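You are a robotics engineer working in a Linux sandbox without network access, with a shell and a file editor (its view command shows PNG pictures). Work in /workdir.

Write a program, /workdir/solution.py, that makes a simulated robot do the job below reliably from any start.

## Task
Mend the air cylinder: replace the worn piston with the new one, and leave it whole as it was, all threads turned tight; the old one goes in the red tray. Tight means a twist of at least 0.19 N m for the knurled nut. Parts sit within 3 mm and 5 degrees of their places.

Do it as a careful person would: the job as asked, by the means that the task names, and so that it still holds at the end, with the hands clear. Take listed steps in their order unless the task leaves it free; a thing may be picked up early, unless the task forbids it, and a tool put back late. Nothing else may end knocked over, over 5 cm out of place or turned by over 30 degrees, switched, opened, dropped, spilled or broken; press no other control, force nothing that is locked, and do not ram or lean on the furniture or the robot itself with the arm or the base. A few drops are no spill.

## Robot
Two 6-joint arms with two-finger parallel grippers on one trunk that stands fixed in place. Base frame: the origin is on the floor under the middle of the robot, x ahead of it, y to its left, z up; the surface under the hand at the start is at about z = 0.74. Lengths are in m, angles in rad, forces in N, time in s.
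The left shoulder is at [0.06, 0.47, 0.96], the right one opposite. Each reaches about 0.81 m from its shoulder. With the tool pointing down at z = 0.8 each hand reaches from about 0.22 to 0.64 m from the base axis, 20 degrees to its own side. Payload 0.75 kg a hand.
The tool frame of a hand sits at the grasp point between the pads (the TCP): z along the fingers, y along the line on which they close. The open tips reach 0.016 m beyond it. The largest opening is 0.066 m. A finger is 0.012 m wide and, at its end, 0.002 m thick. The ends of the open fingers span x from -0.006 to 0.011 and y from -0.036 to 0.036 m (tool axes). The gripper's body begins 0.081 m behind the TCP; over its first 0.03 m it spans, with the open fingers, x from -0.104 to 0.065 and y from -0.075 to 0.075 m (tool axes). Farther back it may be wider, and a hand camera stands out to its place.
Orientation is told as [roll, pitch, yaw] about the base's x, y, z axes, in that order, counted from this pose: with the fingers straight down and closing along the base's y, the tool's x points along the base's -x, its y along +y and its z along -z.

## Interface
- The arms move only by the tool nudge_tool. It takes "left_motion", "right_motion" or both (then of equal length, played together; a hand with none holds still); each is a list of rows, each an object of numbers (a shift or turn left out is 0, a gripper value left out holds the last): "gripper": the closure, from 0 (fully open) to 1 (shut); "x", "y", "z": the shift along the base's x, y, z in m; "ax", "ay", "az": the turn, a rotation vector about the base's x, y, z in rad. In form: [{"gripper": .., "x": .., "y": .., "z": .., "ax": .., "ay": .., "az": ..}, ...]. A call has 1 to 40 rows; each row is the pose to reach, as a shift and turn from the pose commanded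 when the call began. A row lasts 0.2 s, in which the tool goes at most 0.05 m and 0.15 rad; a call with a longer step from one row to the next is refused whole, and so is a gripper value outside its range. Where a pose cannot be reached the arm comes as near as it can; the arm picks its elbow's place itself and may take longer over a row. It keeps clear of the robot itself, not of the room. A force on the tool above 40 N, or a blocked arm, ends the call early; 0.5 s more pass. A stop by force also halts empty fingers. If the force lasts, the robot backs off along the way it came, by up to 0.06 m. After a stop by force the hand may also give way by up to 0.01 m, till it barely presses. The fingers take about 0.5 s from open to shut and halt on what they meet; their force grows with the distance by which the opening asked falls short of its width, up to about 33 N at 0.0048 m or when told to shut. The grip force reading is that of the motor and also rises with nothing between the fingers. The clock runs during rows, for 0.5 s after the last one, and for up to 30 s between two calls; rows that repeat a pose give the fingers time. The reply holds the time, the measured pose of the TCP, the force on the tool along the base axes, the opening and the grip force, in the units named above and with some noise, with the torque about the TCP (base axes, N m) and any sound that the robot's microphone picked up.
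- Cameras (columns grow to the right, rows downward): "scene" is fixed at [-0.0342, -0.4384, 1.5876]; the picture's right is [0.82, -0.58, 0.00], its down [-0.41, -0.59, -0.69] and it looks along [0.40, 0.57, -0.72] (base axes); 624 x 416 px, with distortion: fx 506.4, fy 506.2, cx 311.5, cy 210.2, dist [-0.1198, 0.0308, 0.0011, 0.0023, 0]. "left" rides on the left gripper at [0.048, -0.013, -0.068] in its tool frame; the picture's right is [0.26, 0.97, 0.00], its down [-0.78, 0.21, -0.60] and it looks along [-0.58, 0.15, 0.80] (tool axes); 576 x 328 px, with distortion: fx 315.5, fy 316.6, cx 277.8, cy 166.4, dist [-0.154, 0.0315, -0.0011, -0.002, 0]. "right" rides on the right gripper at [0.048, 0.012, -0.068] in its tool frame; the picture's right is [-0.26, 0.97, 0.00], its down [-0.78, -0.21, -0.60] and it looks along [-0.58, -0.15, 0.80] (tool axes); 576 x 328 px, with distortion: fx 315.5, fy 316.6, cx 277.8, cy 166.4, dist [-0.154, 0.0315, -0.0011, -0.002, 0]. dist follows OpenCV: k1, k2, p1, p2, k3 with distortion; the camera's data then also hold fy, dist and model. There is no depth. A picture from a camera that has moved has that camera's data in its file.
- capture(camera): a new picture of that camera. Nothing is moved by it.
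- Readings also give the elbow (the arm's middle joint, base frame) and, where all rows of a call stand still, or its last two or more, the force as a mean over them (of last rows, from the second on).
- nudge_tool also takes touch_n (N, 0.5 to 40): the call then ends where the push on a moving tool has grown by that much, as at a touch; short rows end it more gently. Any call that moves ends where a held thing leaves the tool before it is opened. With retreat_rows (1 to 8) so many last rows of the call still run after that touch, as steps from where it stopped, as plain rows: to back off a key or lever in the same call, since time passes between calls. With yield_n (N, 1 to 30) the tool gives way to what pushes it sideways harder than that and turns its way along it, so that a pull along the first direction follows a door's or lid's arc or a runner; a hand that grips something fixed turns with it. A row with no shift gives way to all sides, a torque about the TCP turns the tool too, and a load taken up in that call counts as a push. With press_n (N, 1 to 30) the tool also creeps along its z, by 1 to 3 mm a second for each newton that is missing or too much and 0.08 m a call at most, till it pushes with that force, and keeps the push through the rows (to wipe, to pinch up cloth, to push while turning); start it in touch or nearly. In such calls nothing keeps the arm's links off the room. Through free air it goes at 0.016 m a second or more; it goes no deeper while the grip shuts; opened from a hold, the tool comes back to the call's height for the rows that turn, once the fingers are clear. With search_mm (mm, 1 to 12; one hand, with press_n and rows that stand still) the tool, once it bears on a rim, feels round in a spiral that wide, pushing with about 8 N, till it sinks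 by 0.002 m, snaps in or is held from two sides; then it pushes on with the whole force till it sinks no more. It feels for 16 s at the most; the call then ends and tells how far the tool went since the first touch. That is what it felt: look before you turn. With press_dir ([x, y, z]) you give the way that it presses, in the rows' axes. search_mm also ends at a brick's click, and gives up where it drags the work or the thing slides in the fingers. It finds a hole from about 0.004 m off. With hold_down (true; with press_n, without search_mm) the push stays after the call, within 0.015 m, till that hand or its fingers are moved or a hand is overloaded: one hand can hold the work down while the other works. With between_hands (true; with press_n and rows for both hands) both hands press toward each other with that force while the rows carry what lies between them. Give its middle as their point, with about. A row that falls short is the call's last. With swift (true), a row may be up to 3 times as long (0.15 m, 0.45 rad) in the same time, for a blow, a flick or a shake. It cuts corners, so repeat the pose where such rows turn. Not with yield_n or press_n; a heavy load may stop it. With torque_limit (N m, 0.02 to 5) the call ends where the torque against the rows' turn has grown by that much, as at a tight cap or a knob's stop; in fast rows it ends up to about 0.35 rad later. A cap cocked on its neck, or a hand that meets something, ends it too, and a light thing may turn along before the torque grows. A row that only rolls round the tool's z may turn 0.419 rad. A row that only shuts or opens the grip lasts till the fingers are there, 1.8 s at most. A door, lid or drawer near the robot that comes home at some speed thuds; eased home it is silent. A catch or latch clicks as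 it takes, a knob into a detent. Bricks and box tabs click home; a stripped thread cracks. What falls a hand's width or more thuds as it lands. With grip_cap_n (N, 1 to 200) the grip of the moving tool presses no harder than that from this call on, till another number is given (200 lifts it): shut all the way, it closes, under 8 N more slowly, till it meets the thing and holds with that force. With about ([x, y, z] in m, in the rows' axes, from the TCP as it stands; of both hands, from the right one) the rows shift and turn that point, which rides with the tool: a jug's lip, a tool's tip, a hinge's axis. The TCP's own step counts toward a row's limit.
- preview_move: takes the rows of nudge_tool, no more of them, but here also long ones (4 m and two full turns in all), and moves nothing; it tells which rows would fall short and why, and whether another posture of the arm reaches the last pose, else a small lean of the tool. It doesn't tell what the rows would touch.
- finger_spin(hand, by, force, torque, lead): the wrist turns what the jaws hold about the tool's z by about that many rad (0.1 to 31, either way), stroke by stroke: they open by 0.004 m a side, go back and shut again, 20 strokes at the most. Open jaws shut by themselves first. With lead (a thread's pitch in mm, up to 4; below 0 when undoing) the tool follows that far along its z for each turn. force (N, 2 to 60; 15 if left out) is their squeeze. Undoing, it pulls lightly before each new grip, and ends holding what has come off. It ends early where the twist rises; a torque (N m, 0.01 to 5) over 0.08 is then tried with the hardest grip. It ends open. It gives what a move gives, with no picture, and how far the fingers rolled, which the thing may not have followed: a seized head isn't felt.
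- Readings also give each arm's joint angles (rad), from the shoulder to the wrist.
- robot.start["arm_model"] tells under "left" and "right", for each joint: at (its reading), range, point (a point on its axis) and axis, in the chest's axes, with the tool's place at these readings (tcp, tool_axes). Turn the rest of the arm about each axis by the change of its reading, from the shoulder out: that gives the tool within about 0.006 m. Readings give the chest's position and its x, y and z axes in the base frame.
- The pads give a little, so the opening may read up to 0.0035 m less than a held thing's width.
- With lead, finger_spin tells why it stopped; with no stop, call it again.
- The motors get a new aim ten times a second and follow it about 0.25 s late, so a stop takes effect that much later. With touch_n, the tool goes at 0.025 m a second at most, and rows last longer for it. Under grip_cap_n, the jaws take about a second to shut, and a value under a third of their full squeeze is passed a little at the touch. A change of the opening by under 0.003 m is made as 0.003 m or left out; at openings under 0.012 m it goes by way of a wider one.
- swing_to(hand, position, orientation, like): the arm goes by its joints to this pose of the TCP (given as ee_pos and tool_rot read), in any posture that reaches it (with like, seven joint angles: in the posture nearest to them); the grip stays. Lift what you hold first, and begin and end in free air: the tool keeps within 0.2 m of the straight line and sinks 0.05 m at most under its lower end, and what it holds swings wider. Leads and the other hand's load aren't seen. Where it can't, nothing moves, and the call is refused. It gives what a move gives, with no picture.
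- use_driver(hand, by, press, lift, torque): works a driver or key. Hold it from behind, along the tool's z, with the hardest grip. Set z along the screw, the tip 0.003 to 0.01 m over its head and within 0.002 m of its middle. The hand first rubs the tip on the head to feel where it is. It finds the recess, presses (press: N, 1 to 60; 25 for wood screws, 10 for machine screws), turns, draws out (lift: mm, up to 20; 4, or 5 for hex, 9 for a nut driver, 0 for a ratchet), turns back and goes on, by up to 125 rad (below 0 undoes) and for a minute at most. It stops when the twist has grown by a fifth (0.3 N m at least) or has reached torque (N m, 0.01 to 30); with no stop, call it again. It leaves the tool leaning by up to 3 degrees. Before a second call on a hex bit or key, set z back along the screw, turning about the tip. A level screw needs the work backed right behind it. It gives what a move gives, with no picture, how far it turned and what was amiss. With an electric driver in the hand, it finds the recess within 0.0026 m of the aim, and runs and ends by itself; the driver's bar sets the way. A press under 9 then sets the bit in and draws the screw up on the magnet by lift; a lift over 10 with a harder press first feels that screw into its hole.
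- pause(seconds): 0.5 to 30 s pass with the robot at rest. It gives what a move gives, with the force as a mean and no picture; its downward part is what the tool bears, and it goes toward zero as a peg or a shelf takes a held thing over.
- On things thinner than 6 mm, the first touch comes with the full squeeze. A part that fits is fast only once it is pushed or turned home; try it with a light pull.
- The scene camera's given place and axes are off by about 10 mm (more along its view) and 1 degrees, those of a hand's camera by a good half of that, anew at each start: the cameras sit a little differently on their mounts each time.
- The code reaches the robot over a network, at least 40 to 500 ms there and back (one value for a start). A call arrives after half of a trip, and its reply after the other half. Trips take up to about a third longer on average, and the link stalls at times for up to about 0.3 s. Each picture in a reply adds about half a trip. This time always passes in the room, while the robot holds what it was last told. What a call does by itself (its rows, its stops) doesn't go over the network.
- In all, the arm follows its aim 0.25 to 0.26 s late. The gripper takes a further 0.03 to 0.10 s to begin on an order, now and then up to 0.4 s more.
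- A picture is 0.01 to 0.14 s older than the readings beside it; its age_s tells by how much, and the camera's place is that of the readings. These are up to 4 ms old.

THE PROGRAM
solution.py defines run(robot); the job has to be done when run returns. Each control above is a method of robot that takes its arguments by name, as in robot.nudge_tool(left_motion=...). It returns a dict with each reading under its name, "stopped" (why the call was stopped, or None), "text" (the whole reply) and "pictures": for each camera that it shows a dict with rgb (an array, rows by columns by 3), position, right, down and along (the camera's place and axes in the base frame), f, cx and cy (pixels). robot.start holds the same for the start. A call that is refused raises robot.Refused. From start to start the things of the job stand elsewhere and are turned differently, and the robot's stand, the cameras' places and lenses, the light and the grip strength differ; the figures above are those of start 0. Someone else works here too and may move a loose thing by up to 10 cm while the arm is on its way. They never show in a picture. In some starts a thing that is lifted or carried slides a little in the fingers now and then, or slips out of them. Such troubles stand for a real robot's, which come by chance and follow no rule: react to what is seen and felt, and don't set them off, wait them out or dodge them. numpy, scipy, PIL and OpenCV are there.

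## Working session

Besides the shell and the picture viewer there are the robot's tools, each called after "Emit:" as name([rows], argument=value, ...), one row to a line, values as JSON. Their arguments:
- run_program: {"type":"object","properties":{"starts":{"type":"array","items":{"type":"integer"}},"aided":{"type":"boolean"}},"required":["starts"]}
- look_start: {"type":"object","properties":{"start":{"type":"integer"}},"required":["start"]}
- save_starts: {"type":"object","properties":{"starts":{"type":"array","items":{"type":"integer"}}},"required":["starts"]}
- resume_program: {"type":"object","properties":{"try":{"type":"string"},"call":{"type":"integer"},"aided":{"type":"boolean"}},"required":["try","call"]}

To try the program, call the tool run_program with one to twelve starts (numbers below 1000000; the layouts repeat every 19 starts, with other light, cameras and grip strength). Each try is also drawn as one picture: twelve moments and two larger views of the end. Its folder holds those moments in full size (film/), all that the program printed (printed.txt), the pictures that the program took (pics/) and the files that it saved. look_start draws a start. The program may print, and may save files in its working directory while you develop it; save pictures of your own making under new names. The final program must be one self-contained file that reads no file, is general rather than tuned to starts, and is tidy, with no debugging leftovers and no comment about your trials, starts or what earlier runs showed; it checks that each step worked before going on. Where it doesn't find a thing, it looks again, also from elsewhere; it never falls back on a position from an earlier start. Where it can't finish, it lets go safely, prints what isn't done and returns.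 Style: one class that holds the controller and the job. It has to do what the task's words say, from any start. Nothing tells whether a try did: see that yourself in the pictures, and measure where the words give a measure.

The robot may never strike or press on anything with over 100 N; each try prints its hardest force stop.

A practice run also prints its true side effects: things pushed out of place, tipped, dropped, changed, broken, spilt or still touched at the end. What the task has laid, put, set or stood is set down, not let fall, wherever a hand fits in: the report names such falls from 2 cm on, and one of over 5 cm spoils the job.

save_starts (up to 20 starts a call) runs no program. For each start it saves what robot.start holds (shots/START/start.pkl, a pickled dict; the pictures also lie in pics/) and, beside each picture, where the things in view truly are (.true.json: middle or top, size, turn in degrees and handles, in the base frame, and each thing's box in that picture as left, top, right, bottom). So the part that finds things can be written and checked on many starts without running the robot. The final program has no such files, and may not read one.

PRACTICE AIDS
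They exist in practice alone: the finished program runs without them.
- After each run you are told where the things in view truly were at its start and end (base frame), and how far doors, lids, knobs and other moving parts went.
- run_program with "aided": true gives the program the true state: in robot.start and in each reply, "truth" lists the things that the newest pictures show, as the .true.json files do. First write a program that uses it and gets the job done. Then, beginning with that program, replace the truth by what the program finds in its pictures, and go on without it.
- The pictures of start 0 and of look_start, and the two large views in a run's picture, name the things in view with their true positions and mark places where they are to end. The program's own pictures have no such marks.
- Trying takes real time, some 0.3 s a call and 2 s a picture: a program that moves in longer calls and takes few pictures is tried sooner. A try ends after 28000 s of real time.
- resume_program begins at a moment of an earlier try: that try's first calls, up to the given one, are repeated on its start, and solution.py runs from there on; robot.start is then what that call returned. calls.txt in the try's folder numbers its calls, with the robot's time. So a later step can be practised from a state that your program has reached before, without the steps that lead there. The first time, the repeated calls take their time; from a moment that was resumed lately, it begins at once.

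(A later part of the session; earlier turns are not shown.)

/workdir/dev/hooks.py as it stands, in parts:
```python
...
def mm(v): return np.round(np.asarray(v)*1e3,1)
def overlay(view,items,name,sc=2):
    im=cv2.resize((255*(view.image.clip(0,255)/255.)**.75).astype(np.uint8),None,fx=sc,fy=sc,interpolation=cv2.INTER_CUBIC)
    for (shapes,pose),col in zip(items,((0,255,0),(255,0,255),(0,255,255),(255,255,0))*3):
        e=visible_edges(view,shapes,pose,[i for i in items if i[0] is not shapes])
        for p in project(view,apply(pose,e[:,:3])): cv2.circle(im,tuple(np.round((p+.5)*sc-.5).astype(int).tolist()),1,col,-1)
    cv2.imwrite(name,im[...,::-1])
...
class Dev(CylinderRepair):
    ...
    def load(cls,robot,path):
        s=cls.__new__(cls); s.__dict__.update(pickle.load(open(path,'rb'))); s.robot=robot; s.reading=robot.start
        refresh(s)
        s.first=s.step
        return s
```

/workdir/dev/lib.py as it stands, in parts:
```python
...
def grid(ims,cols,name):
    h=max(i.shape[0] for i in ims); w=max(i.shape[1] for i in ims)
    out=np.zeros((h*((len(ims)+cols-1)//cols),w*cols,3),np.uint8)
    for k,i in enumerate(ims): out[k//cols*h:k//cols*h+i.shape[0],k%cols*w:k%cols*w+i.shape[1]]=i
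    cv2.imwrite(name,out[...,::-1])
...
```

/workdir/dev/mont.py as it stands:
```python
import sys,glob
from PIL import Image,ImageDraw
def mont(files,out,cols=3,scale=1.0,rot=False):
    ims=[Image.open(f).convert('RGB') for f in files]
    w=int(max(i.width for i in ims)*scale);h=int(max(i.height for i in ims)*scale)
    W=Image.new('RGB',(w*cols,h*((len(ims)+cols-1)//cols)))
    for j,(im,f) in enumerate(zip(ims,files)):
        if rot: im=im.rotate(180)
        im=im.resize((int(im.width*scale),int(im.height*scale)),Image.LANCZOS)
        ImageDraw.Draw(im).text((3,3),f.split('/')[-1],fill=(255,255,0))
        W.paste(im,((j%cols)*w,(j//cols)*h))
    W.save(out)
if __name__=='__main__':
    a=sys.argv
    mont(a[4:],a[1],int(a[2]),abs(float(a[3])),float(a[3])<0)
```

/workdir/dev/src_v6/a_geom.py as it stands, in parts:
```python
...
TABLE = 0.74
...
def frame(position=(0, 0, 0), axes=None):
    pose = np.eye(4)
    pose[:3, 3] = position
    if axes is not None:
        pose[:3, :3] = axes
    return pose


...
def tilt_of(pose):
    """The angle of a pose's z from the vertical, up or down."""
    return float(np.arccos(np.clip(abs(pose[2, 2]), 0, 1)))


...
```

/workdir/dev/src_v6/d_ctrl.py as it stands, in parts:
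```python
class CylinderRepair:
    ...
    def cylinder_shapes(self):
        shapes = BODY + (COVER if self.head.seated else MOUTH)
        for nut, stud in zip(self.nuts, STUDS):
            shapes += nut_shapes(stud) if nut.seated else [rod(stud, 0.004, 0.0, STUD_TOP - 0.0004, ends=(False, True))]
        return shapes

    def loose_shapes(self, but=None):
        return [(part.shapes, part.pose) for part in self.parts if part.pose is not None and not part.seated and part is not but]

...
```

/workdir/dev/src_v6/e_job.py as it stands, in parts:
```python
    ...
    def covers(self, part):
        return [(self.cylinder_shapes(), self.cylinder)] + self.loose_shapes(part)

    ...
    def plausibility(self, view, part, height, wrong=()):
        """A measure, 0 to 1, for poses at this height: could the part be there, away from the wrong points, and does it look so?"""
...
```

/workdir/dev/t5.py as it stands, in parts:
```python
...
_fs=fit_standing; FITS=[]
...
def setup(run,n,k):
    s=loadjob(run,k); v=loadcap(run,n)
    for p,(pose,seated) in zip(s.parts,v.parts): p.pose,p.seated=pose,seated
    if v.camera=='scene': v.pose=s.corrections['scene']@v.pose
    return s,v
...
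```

```bash
cd /workdir; sed -n 70,200p runs/032_start13/dev.log | cut -c1-230
```

```text
  #209 r stroke -2.9 h=1.6 pos -0.1 0.2 24.7 | tilt 0.00 q7 -2.89 | lag 0 6 -1 0 1 -7 | F -2.2 -1.4 1.2 Mz -0.02 | open 0.0238 32.7
  #213 r stroke -2.9 h=2.8 pos 0.2 -0.0 24.6 | tilt 0.00 q7 -2.89 | lag 1 5 1 -1 0 -10 | F -0.7 -0.9 0.4 Mz -0.02 | open 0.0238 32.9
  #217 r stroke -2.9 h=3.9 pos 0.3 0.1 22.7 | tilt 0.00 q7 -2.89 | lag 1 1 1 -2 3 -7 | F 0.3 1.0 2.0 Mz -0.05 | open 0.0235 33.2
  #221 r stroke -2.9 h=5.1 pos 0.1 -0.3 25.1 | tilt 0.00 q7 -2.89 | lag 1 7 -2 0 2 -13 | F -1.8 -0.8 1.4 Mz 0.02 | open 0.0235 32.4
  #225 r stroke -2.9 h=6.2 pos 0.1 -0.2 24.7 | tilt 0.00 q7 -2.89 | lag 1 6 -1 0 1 -8 | F -1.4 -1.5 3.2 Mz 0.05 | open 0.0233 33.7
  #229 r stroke -2.9 h=7.4 pos -0.0 -0.1 25.8 | tilt 0.00 q7 -2.89 | lag 0 7 -4 0 4 -8 | F -0.3 -1.3 0.9 Mz -0.05 | open 0.0233 33.0
  #230 r rise 0.015 pos -0.9 -0.3 1.3 | tilt 0.00 q7 -2.89 | lag 0 -20 -17 0 26 2 | F 5.3 4.8 -22.4 Mz -0.03 | open 0.0233 32.8
  #235 r stroke -2.9 h=7.5 pos 0.9 -0.2 25.7 | tilt 0.00 q7 -2.89 | lag 1 2 2 0 2 -5 | F 1.9 1.0 0.7 Mz -0.03 | open 0.0233 32.6
  #236 r rise 0.015 pos -0.3 0.1 12.0 | tilt 0.00 q7 -2.90 | lag 0 -4 -9 0 11 3 | F 2.2 2.1 -0.9 Mz 0.04 | open 0.0233 32.6
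  #238 grip nut 0.72 44 13 contact [-0.8  0.1  6.1] axis [-0.028  0.003] at [ 37.7 -94.1  29.4] err [-1.5 -1.3  0.9] tilt 1.7/0 F [3.7, 2.1, -0.6]
 #240 set_down nut [  79.7 -168.6  -98. ]
!! #243 t=636.7 nudge_tool | stopped in row 3 (right hand): the held thing left the tool; the commanded pose is now the measured one
!! RECOVER the nut slipped out of the fingers | persist attempt put_aside set_down set_down travel cross roll send
 #250 near nut [(0.0, 0), (0.27, 23), (0.2, 24), (0.0, 0), (0.22, 27), (0.23, 20), (0.0, 0), (0.18, 20), (0.14, 15), (0.29, 30), (0.0, 0), (0.0, 0), (0.0, 0)] None NONE err [-2.5 -1.3 -0.5] tilt 0.0/0
 #250 scan right nut [] [ 40.7 -97.6 -98. ] err [-0.3 -5.6 -0.5] tilt 0.0/0
 #252 near nut [(0.21, 19), (0.3, 27), (0.17, 24), (0.24, 25), (0.25, 22), (0.0, 0), (0.0, 0), (0.21, 17), (0.25, 18), (0.31, 31), (0.0, 0), (0.0, 0), (0.0, 0)] None NONE err [-0.3 -5.6 -0.5] tilt 0.0/0
 #252 scan right nut [] None 
 #257 scan right nut [] [ 34.7 -83.6 -98. ] err [-6.3  8.4 -0.5] tilt 0.0/0
 #261 near nut [(0.29, 19), (0.28, 24), (0.28, 22), (0.27, 18), (0.3, 29), (0.26, 20), (0.28, 20), (0.26, 15), (0.22, 16), (0.37, 31), (0.0, 0), (0.0, 0), (0.0, 0)] None NONE err [-6.3  8.4 -0.5] tilt 0.0/0
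 #261 scan right nut [] None 
 #263 scan scene nut [] [204.7 353.9 -98. ] err [163.7 445.9  -0.5] tilt 0.0/0
 #269 near nut [(0.0, 0), (0.0, 0), (0.0, 0), (0.0, 0), (0.0, 0), (0.0, 0), (0.0, 0), (0.0, 0), (0.0, 0), (0.0, 0), (0.0, 0), (0.0, 0), (0.0, 0)] None NONE err [163.7 445.9  -0.5] tilt 0.0/0
 #269 scan left nut [] [188.  353.1 -98. ] err [147.  445.1  -0.5] tilt 0.0/0
 #273 near nut [(0.0, 0), (0.0, 0), (0.0, 0), (0.0, 0), (0.0, 0), (0.0, 0), (0.0, 0), (0.0, 0), (0.0, 0), (0.0, 0), (0.0, 0), (0.0, 0), (0.0, 0)] None NONE err [147.  445.1  -0.5] tilt 0.0/0
 #273 scan left nut [] None 
 #273 scan left nut [] [218.  338.9 -98. ] err [177.  430.9  -0.5] tilt 0.0/0
 #275 near nut [(0.0, 0), (0.0, 0), (0.0, 0), (0.0, 0), (0.0, 0), (0.0, 0), (0.0, 0), (0.0, 0), (0.0, 0), (0.0, 0), (0.0, 0), (0.0, 0), (0.0, 0)] None NONE err [177.  430.9  -0.5] tilt 0.0/0
 #275 scan left nut [] [198.7 333.4 -98. ] err [157.7 425.4  -0.5] tilt 0.0/0
 #277 near nut [(0.0, 0), (0.0, 0), (0.0, 0), (0.0, 0), (0.0, 0), (0.0, 0), (0.0, 0), (0.0, 0), (0.0, 0), (0.0, 0), (0.0, 0), (0.0, 0), (0.0, 0)] None NONE err [157.7 425.4  -0.5] tilt 0.0/0
 #277 scan left nut [] [169.7 333.9 -98. ] err [128.7 425.9  -0.5] tilt 0.0/0
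 #281 near nut [(0.0, 0), (0.0, 0), (0.0, 0), (0.0, 0), (0.0, 0), (0.0, 0), (0.0, 0), (0.0, 0), (0.0, 0), (0.0, 0), (0.0, 0), (0.0, 0), (0.0, 0)] None NONE err [128.7 425.9  -0.5] tilt 0.0/0
 #281 scan left nut [] None 
 #289 scan right nut [] [ 211.4 -151.9  -98. ] err [108.4 -35.9  -0.5] tilt 0.0/0
 #292 near nut [(0.0, 0), (0.0, 0), (0.0, 0), (0.0, 0), (0.0, 0), (0.0, 0), (0.0, 0), (0.0, 0), (0.0, 0), (0.0, 0), (0.0, 0), (0.0, 0), (0.0, 0)] None NONE err [108.4 -35.9  -0.5] tilt 0.0/0
 #292 scan right nut [] None 
 #296 scan right nut [] [102.6 107.8 -98. ] err [ 61.6 199.8  -0.5] tilt 0.0/0
 #299 near nut [(0.16, 15), (0.17, 19), (0.18, 15), (0.23, 20), (0.0, 0), (0.0, 0), (0.32, 29), (0.33, 26), (0.21, 19), (0.0, 0), (0.0, 0), (0.0, 0), (0.0, 0)] None NONE err [ -0.4 223.8  -0.5] tilt 0.0/0
 #299 scan right nut [] [123.3 106.4 -98. ] err [ 20.3 222.4  -0.5] tilt 0.0/0
 #301 near nut [(0.25, 12), (0.27, 10), (0.3, 16), (0.34, 16), (0.0, 0), (0.33, 15), (0.51, 22), (0.41, 16), (0.23, 14), (0.0, 0), (0.0, 0), (0.0, 0), (0.0, 0)] None NONE err [ 20.3 222.4  -0.5] tilt 0.0/0
 #301 scan right nut [] None 
 #305 scan right nut [] [ 22.2 118.9 -98. ] err [-18.8 210.9  -0.5] tilt 0.0/0
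 #311 near nut [(0.0, 0), (0.0, 0), (0.0, 0), (0.0, 0), (0.0, 0), (0.0, 0), (0.0, 0), (0.0, 0), (0.0, 0), (0.0, 0), (0.0, 0), (0.0, 0), (0.0, 0)] None NONE err [-18.8 210.9  -0.5] tilt 0.0/0
 #311 scan left nut [] None 
 #317 scan right nut [] [28.7 22.4 -0. ] err [-12.3 114.4  97.5] tilt 0.0/0
!! RECOVER the nut is not to be found | persist attempt locate locate
 #324 near nut [(0.38, 26), (0.32, 24), (0.29, 27), (0.26, 29), (0.25, 18), (0.29, 22), (0.3, 27), (0.26, 21), (0.25, 16), (0.38, 31), (0.0, 0), (0.0, 0), (0.0, 0)] None NONE err [-2.5 -1.3 -0.5] tilt 0.0/0
 #324 scan right nut [] [  39.7 -103.6  -98. ] err [ -1.3 -11.6  -0.5] tilt 0.0/0
 #326 near nut [(0.0, 0), (0.0, 0), (0.0, 0), (0.0, 0), (0.0, 0), (0.0, 0), (0.0, 0), (0.0, 0), (0.0, 0), (0.28, 34), (0.0, 0), (0.0, 0), (0.0, 0)] None NONE err [ -1.3 -11.6  -0.5] tilt 0.0/0
 #326 scan right nut [] None 
 #331 scan right nut [] [ 38.7 -86.6 -98. ] err [-2.3  5.4 -0.5] tilt 0.0/0
 #335 near nut [(0.32, 19), (0.31, 26), (0.32, 30), (0.21, 13), (0.3, 19), (0.24, 17), (0.17, 12), (0.32, 21), (0.28, 18), (0.43, 34), (0.0, 0), (0.0, 0), (0.0, 0)] None NONE err [-2.3  5.4 -0.5] tilt 0.0/0
 #335 scan right nut [] None 
 #337 scan scene nut [] [204.7 353.9 -98. ] err [163.7 445.9  -0.5] tilt 0.0/0
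!! #342 t=899.5 nudge_tool | stopped in row 28 (left hand): the force on the tool passed its limit at 50 N (the readings are from after the stop); the commanded pose is now the measured one
!! RECOVER the left arm was held up | persist attempt locate locate travel cross move follow follow
 #348 near nut [(0.0, 0), (0.0, 0), (0.0, 0), (0.0, 0), (0.0, 0), (0.0, 0), (0.0, 0), (0.0, 0), (0.0, 0), (0.0, 0), (0.0, 0), (0.0, 0), (0.0, 0)] None NONE err [163.7 445.9  -0.5] tilt 0.0/0
 #348 scan left nut [] [188.  353.1 -98. ] err [147.  445.1  -0.5] tilt 0.0/0
 #352 near nut [(0.0, 0), (0.0, 0), (0.0, 0), (0.0, 0), (0.0, 0), (0.0, 0), (0.0, 0), (0.0, 0), (0.0, 0), (0.0, 0), (0.0, 0), (0.0, 0), (0.0, 0)] None NONE err [147.  445.1  -0.5] tilt 0.0/0
 #352 scan left nut [] [207.2 351.4 -98. ] err [166.2 443.4  -0.5] tilt 0.0/0
 #354 near nut [(0.0, 0), (0.0, 0), (0.0, 0), (0.0, 0), (0.0, 0), (0.0, 0), (0.0, 0), (0.0, 0), (0.0, 0), (0.0, 0), (0.0, 0), (0.0, 0), (0.0, 0)] None NONE err [166.2 443.4  -0.5] tilt 0.0/0
 #354 scan left nut [] [188.  315.6 -98. ] err [147.  407.6  -0.5] tilt 0.0/0
 #356 near nut [(0.0, 0), (0.0, 0), (0.0, 0), (0.0, 0), (0.0, 0), (0.0, 0), (0.0, 0), (0.0, 0), (0.0, 0), (0.0, 0), (0.0, 0), (0.0, 0), (0.0, 0)] None NONE err [147.  407.6  -0.5] tilt 0.0/0
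 #356 scan left nut [] [144.7 333.9 -98. ] err [103.7 425.9  -0.5] tilt 0.0/0
 #361 near nut [(0.0, 0), (0.0, 0), (0.0, 0), (0.0, 0), (0.0, 0), (0.0, 0), (0.0, 0), (0.0, 0), (0.0, 0), (0.0, 0), (0.0, 0), (0.0, 0), (0.0, 0)] None NONE err [103.7 425.9  -0.5] tilt 0.0/0
 #361 scan left nut [] None 
 #365 scan left nut [] None 
 #367 scan scene nut [] [ -9. 197. -98.] err [-50.  289.   -0.5] tilt 0.0/0
 #370 near nut [(0.0, 0), (0.0, 0), (0.0, 0), (0.0, 0), (0.0, 0), (0.0, 0), (0.0, 0), (0.0, 0), (0.0, 0), (0.0, 0), (0.0, 0), (0.0, 0), (0.0, 0)] None NONE err [-50.  289.   -0.5] tilt 0.0/0
 #370 scan left nut [] [143.6 254.2 -98. ] err [102.6 346.2  -0.5] tilt 0.0/0
 #374 near nut [(0.0, 0), (0.0, 0), (0.0, 0), (0.0, 0), (0.0, 0), (0.0, 0), (0.0, 0), (0.0, 0), (0.0, 0), (0.0, 0), (0.0, 0), (0.0, 0), (0.0, 0)] None NONE err [102.6 346.2  -0.5] tilt 0.0/0
 #374 scan left nut [] None 
 #374 scan right nut [] [ 35.4 -97.9 -98. ] err [-5.6 -5.9 -0.5] tilt 0.0/0
 #381 near nut [(0.3, 25), (0.32, 29), (0.25, 30), (0.3, 24), (0.27, 22), (0.0, 0), (0.19, 25), (0.26, 18), (0.23, 20), (0.29, 29), (0.0, 0), (0.0, 0), (0.0, 0)] None NONE err [-5.6 -5.9 -0.5] tilt 0.0/0
 #381 scan right nut [] [136.4 238.1 -98. ] err [ 95.4 330.1  -0.5] tilt 0.0/0
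 #387 near nut [(0.0, 0), (0.0, 0), (0.0, 0), (0.0, 0), (0.0, 0), (0.0, 0), (0.0, 0), (0.0, 0), (0.0, 0), (0.0, 0), (0.0, 0), (0.0, 0), (0.0, 0)] None NONE err [ 95.4 330.1  -0.5] tilt 0.0/0
 #387 scan left nut [] None 
 #391 scan left nut [] None 
 #394 scan left nut [] None 
 #396 scan left nut [] None 
 #399 scan left nut [] None 
 #402 scan left nut [] None 
 #404 scan left nut [] None 
 #411 scan right nut [] [116.9 107.8 -98. ] err [ 75.9 199.8  -0.5] tilt 0.0/0
 #414 near nut [(0.0, 0), (0.21, 12), (0.28, 23), (0.3, 22), (0.0, 0), (0.0, 0), (0.3, 19), (0.34, 21), (0.2, 14), (0.29, 24), (0.0, 0), (0.0, 0), (0.0, 0)] None NONE err [ 13.9 223.8  -0.5] tilt 0.0/0
 #414 scan right nut [] None 
 #416 scan scene nut [] [ 99.7  78.9 -98. ] err [125.7 216.9  -0.5] tilt 0.0/0
 #420 near nut [(0.0, 0), (0.0, 0), (0.0, 0), (0.13, 18), (0.0, 0), (0.0, 0), (0.0, 0), (0.0, 0), (0.0, 0), (0.0, 0), (0.0, 0), (0.0, 0), (0.0, 0)] None NONE err [125.7 216.9  -0.5] tilt 0.0/0
 #420 scan right nut [] None 
 #420 scan left nut [] [218.5 336.4 -98. ] err [244.5 474.4  -0.5] tilt 0.0/0
 #427 near nut [(0.0, 0), (0.0, 0), (0.0, 0), (0.0, 0), (0.0, 0), (0.0, 0), (0.0, 0), (0.0, 0), (0.0, 0), (0.0, 0), (0.0, 0), (0.0, 0), (0.0, 0)] None NONE err [244.5 474.4  -0.5] tilt 0.0/0
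 #427 scan left nut [] None 
 #434 scan right nut [] [ 35.4 117.1 -98. ] err [-67.6 233.1  -0.5] tilt 0.0/0
!! RECOVER the nut is not to be found | persist attempt locate locate
 #443 near nut [(0.0, 0), (0.0, 0), (0.0, 0), (0.0, 0), (0.0, 0), (0.0, 0), (0.0, 0), (0.0, 0), (0.0, 0), (0.0, 0), (0.0, 0), (0.0, 0), (0.0, 0)] None NONE err [101.7 469.9  -0.5] tilt 0.0/0
 #443 scan left nut [] [188.7 349.4 -98. ] err [ 85.7 465.4  -0.5] tilt 0.0/0
 #447 near nut [(0.0, 0), (0.0, 0), (0.0, 0), (0.0, 0), (0.0, 0), (0.0, 0), (0.0, 0), (0.0, 0), (0.0, 0), (0.0, 0), (0.0, 0), (0.0, 0), (0.0, 0)] None NONE err [ 85.7 465.4  -0.5] tilt 0.0/0
 #447 scan left nut [] None 
 #452 scan left nut [] None 
 #454 scan scene nut [] [204.7 353.9 -98. ] err [163.7 445.9  -0.5] tilt 0.0/0
!! #456 t=1179.5 nudge_tool | stopped in row 17 (left hand): the force on the tool passed its limit at 45 N (the readings are from after the stop); the commanded pose is now the measured one
!! RECOVER the left arm was held up | persist attempt locate locate travel cross move follow follow
 #462 near nut [(0.0, 0), (0.0, 0), (0.0, 0), (0.0, 0), (0.0, 0), (0.0, 0), (0.0, 0), (0.0, 0), (0.0, 0), (0.0, 0), (0.0, 0), (0.0, 0), (0.0, 0)] None NONE err [163.7 445.9  -0.5] tilt 0.0/0
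 #462 scan left nut [] None 
 #466 scan left nut [] None 
 #468 scan scene nut [] [204.7 353.9 -98. ] err [163.7 445.9  -0.5] tilt 0.0/0
!! #470 t=1210.3 nudge_tool | stopped in row 17 (left hand): the force on the tool passed its limit at 40 N (the readings are from after the stop); the commanded pose is now the measured one
!! RECOVER the left arm was held up | persist attempt locate locate travel cross move follow follow
!! #475 t=1222.2 nudge_tool | stopped in row 8 (left hand): the force on the tool passed its limit at 46 N (the readings are from after the stop); the commanded pose is now the measured one
!! RECOVER the left arm was held up | persist attempt locate locate travel cross move follow follow
 #481 near nut [(0.0, 0), (0.0, 0), (0.0, 0), (0.0, 0), (0.0, 0), (0.0, 0), (0.0, 0), (0.0, 0), (0.0, 0), (0.0, 0), (0.0, 0), (0.0, 0), (0.0, 0)] None NONE err [163.7 445.9  -0.5] tilt 0.0/0
 #481 scan left nut [] [185.2 320.4 -98. ] err [144.2 412.4  -0.5] tilt 0.0/0
 #486 near nut [(0.0, 0), (0.0, 0), (0.0, 0), (0.0, 0), (0.0, 0), (0.0, 0), (0.0, 0), (0.0, 0), (0.0, 0), (0.0, 0), (0.0, 0), (0.0, 0), (0.0, 0)] None NONE err [144.2 412.4  -0.5] tilt 0.0/0
 #486 scan left nut [] None 
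 #490 scan left nut [] None 
 #492 scan scene nut [] [204.7 353.9 -98. ] err [163.7 445.9  -0.5] tilt 0.0/0
!! #494 t=1268.4 nudge_tool | stopped in row 17 (left hand): the force on the tool passed its limit at 45 N (the readings are from after the stop); the commanded pose is now the measured one
!! RECOVER the left arm was held up | persist attempt locate locate travel cross move follow follow
!! #499 t=1279.4 nudge_tool | stopped in row 9 (left hand): the force on the tool passed its limit at 50 N (the readings are from after the stop); the commanded pose is now the measured one
!! RECOVER the left arm was held up | persist attempt locate locate travel cross move follow follow
 #507 near nut [(0.0, 0), (0.0, 0), (0.0, 0), (0.0, 0), (0.0, 0), (0.0, 0), (0.0, 0), (0.0, 0), (0.0, 0), (0.0, 0), (0.0, 0), (0.0, 0), (0.0, 0)] None NONE err [163.7 445.9  -0.5] tilt 0.0/0
 #507 scan left nut [] None 
 #511 scan left nut [] None 
 #513 scan scene nut [] [204.7 353.9 -98. ] err [163.7 445.9  -0.5] tilt 0.0/0
!! #515 t=1318.3 nudge_tool | stopped in row 21 (left hand): the force on the tool passed its limit at 48 N (the readings are from after the stop); the commanded pose is now the measured one
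!! RECOVER the left arm was held up | persist attempt locate locate travel cross move follow follow
!! #522 t=1335.6 nudge_tool | stopped in row 20 (left hand): the force on the tool passed its limit at 49 N (the readings are from after the stop); the commanded pose is now the measured one
!! RECOVER the left arm was held up | persist attempt locate locate travel cross move follow follow
!! #529 t=1353.0 nudge_tool | stopped in row 21 (left hand): the force on the tool passed its limit at 50 N (the readings are from after the stop); the commanded pose is now the measured one
!! RECOVER the left arm was held up | persist attempt locate locate travel cross move follow follow
!! ABORT the left arm was held up
END 533 1358.6
```

View /workdir/runs/032_start13/film.png

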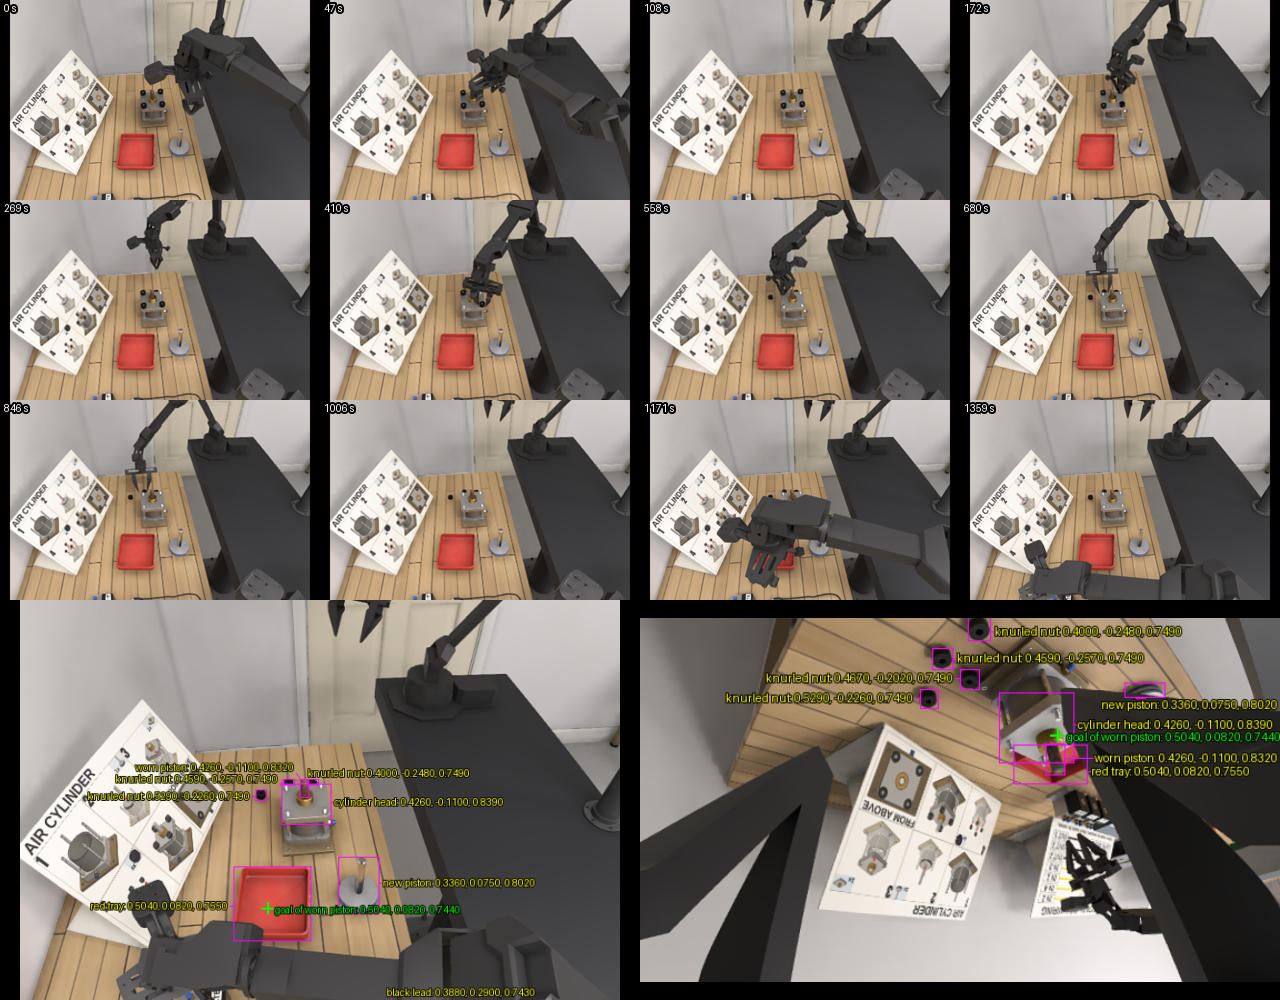

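```bash
cd /workdir; cat dev/lib.py; cat dev/t5.py; ls runs/032_start13/caps | sed -n 30,50p; python3 dev/mont.py /tmp/m.png 2 1.5 runs/032_start13/caps/0250_right.png runs/032_start13/caps/0252_right.png runs/032_start13/caps/0261_right.png runs/032_start13/caps/0257_right.png
```

```text
import pickle,glob,sys,time
exec(''.join(open(f).read() for f in sorted(glob.glob('/workdir/src/*.py'))))
np.set_printoptions(precision=4,suppress=True,linewidth=220)
def mm(v): return np.round(np.asarray(v)*1e3,1)
def loadcap(run,n):
    f=glob.glob('/workdir/runs/%s/caps/%04d_*.pkl'%(run,n))[0]
    d=pickle.load(open(f,'rb')); im=cv2.imread(f[:-3]+'png')[...,::-1].astype(np.float32)
    v=Record(**d); v.image=np.ascontiguousarray(im); v.maps=None
    v.free=np.unpackbits(d['free'])[:im.shape[0]*im.shape[1]].reshape(im.shape[:2]).copy()
    return v
def loadjob(run,k):
    s=CylinderRepair.__new__(CylinderRepair); s.__dict__.update(pickle.load(open('/workdir/runs/%s/%s.pkl'%(run,k if isinstance(k,str) else 's%d'%k),'rb')))
    refresh(s)
    return s
def overlay(view,items,name=None,sc=2):
    im=cv2.resize((255*(view.image.clip(0,255)/255.)**.75).astype(np.uint8),None,fx=sc,fy=sc,interpolation=cv2.INTER_CUBIC)
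    for (shapes,pose),col in zip(items,((0,255,0),(255,0,255),(0,255,255),(255,255,0))*3):
        e=visible_edges(view,shapes,pose,[i for i in items if i[0] is not shapes])
        for p in project(view,apply(pose,e[:,:3])): cv2.circle(im,tuple(np.round((p+.5)*sc-.5).astype(int).tolist()),1,col,-1)
    if name: cv2.imwrite(name,im[...,::-1])
    return im
def grid(ims,cols,name):
    h=max(i.shape[0] for i in ims); w=max(i.shape[1] for i in ims)
    out=np.zeros((h*((len(ims)+cols-1)//cols),w*cols,3),np.uint8)
    for k,i in enumerate(ims): out[k//cols*h:k//cols*h+i.shape[0],k%cols*w:k%cols*w+i.shape[1]]=i
    cv2.imwrite(name,out[...,::-1])
def refresh(s):
    for p in s.parts:
        fresh=make_part(p.name,{'nut':NUT,'head':HEAD,'worn piston':WORN_PISTON}.get(p.name,PISTON),p.seat[:3,3])
        vars(p).update({k:v for k,v in vars(fresh).items() if k not in('pose','seated','dropped','searches') or not hasattr(p,k)})
    s.reserved=[((HEAD if len(q)>2 else PISTON)['shapes'],p) for q,p in s.reserved]
    if s.bench.any(): s.inland=cv2.distanceTransform(cv2.fillConvexPoly(np.zeros(s.bench.shape,np.uint8),cv2.convexHull(cv2.findNonZero(cv2.morphologyEx(s.bench.astype(np.uint8),cv2.MORPH_OPEN,np.ones((9,9))))),1),cv2.DIST_L2,5)*CELL
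    for a in s.arms.values(): a.setbacks=getattr(a,'setbacks',0)
    for a in s.arms.values(): a.limits[0,2]=STRAIGHT_ELBOW
exec(open('/workdir/dev/lib.py').read())
_fs=fit_standing; FITS=[]
def fit_standing(view,shapes,poses,reach,spread,others=(),pl=lambda p:1.):
    f=_fs(view,shapes,poses,reach,spread,others,pl); FITS.append((round(f.score,2),f.count,round(pl(f.place),2))); return f
def setup(run,n,k):
    s=loadjob(run,k); v=loadcap(run,n)
    for p,(pose,seated) in zip(s.parts,v.parts): p.pose,p.seated=pose,seated
    if v.camera=='scene': v.pose=s.corrections['scene']@v.pose
    return s,v
def truthof(s,v,name):
    return [(mm(np.array(t['centre'])-s.shift-s.cylinder[:3,3]).round().astype(int).tolist(),t['tilt']) for t in (v.truth or []) if t['name']==name and 'centre' in t]
def test(run,ns,idx,name='nut',k=1):
    for n in ns:
        s,v=setup(run,n,k)
        s.shift=pickle.load(open(sorted(glob.glob('/workdir/runs/%s/l*.pkl'%run))[0],'rb'))['shift']
        p=s.parts[idx]; p.dropped=True
        t=time.time(); FITS.clear(); r=s.scan(v,p); t1=time.time()-t
        d=lambda r:None if r is None else (mm(apply(r,(0,0,.0085 if name=='nut' else .0625))-s.cylinder[:3,3]).round().astype(int).tolist(),round(np.degrees(np.arccos(r[2,2]))))
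        print(run,n,v.camera,'belief',d(p.pose),'truth',[t for t in truthof(s,v,{'nut':'knurled nut'}.get(name,name)) if t[1]],'scan %.1fs'%t1,FITS,d(r))
        if v.camera!='scene' and r is not None:
            p.pose=r; t=time.time(); FITS.clear(); r=s.fit_near(v,p); print('    near %.1fs'%(time.time()-t),FITS,d(r))
if sys.argv[0].endswith('t5.py'):
    test('027_start10',[207,211,212,213,217,222,227,234,238,243,250,253,256,260,279,286,307,311,315],2)
    test('027_start15',[148,165,168,169,170,173,187],1)
0057_left.png
0058_right.pkl
0058_right.png
0062_right.pkl
0062_right.png
0093_right.pkl
0093_right.png
0094_scene.pkl
0094_scene.png
0095_left.pkl
0095_left.png
0100_right.pkl
0100_right.png
0105_right.pkl
0105_right.png
0109_right.pkl
0109_right.png
0140_right.pkl
0140_right.png
0141_scene.pkl
0141_scene.png
```

View /tmp/m.png

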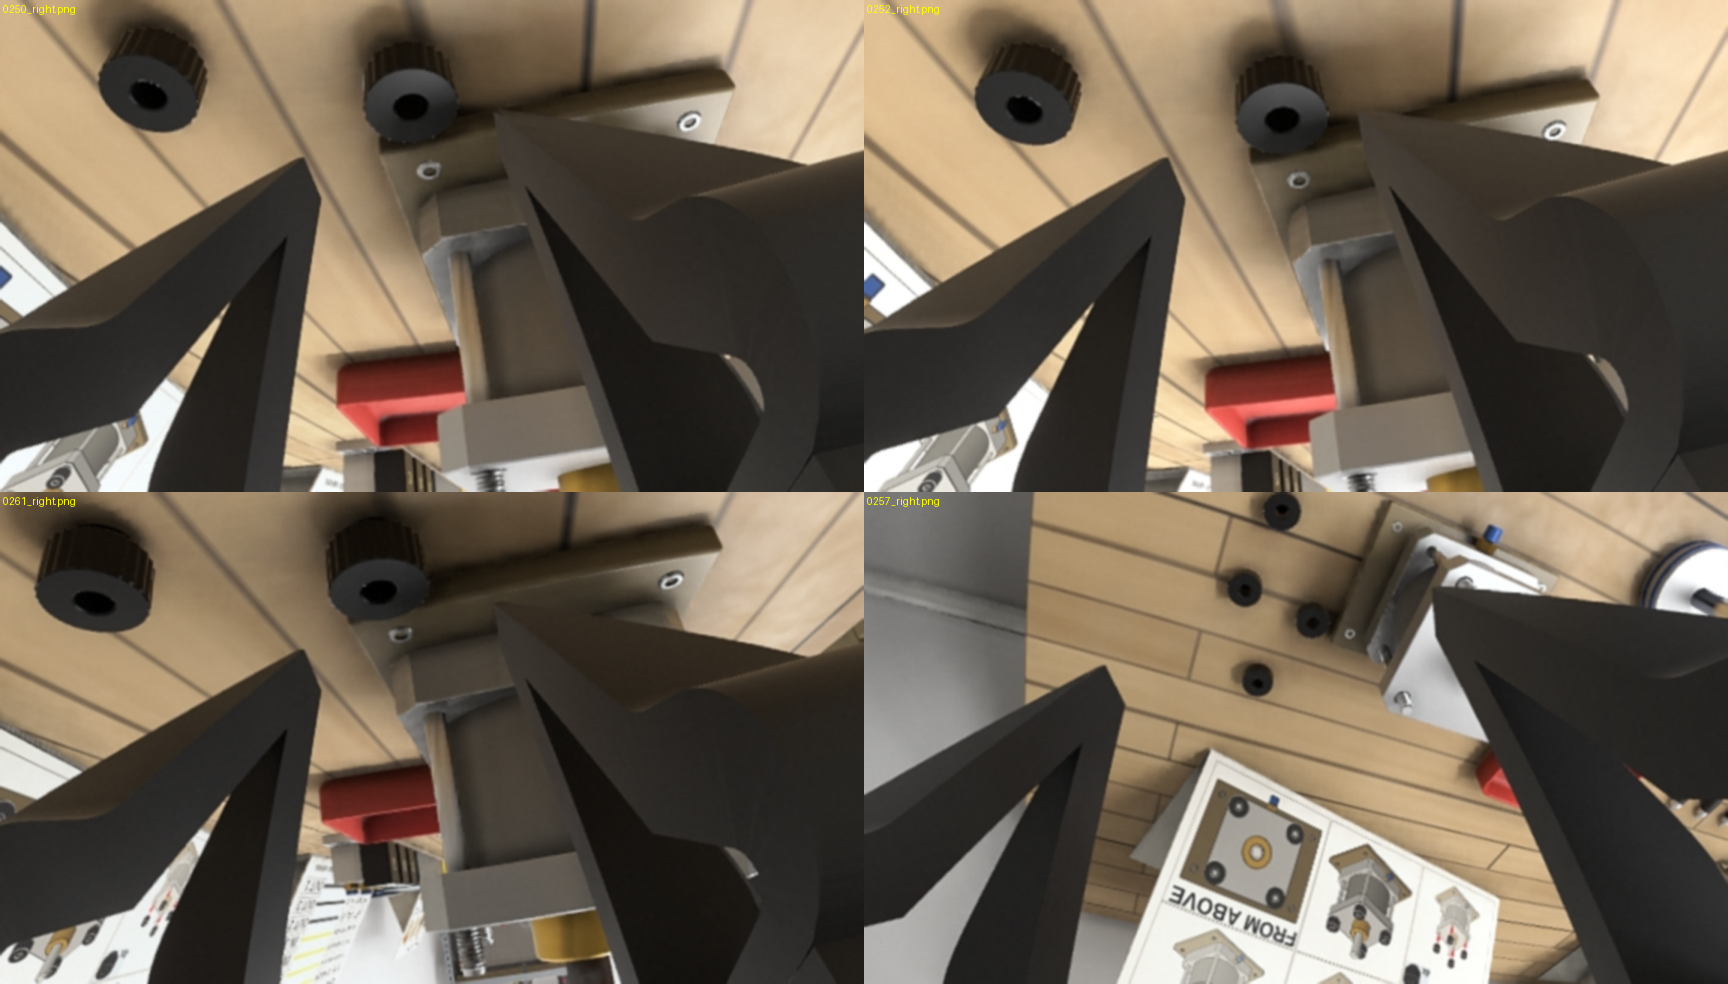

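```bash
cd /workdir; cat > /tmp/a.py <<'E'
exec(open('/workdir/dev/t5.py').read())
ims=[]
for n in (250,252,261,324):
    s,v=setup('032_start13',n,1)
    s.shift=pickle.load(open(sorted(glob.glob('/workdir/runs/032_start13/l*.pkl'))[0],'rb'))['shift']
    p=[q for q in s.nuts if abs(q.pose[0,3]-s.cylinder[0,3]-.04)<.01 and abs(q.pose[1,3]-s.cylinder[1,3]+.09)<.02][0]; p.dropped=True
    T=frame(np.array([.467,-.202,.74])-s.shift)
    pl=s.plausibility(v,p,TABLE)
    print(n,'plaus at truth',pl(T), 'tilt',tilt_of(v.tool))
    f=_fs(v,p.shapes,[T],50,[.006,.006,.004,.02,.02,.2],s.covers(p)); print(round(f.score,2),f.count,mm(f.place[:3,3]-T[:3,3]),pl(f.place))
    ims.append(overlay(v,[(p.shapes,T),(s.cylinder_shapes(),s.cylinder)]+s.loose_shapes(p))[:400,:1152])
grid(ims,2,'/tmp/m.png')
E
python3 /tmp/a.py
```

```text
250 plaus at truth 0.2279837845220286 tilt 0.34802680294127303
0.76 47 [-1.2 -0.1 -0.9] 0.388340121892911
252 plaus at truth 0.2214399974633976 tilt 0.3491136684906317
0.79 49 [-1.3 -0.6 -0.6] 0.3753221174179462
261 plaus at truth 0.25915789205091433 tilt 0.6161420518274775
0.72 50 [-1.2 -0.8  0.2] 0.4134625333107277
324 plaus at truth 0.27313064058086645 tilt 0.6167874974509753
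0.79 54 [-1.4 -0.9 -0.2] 0.4594705455463351
```

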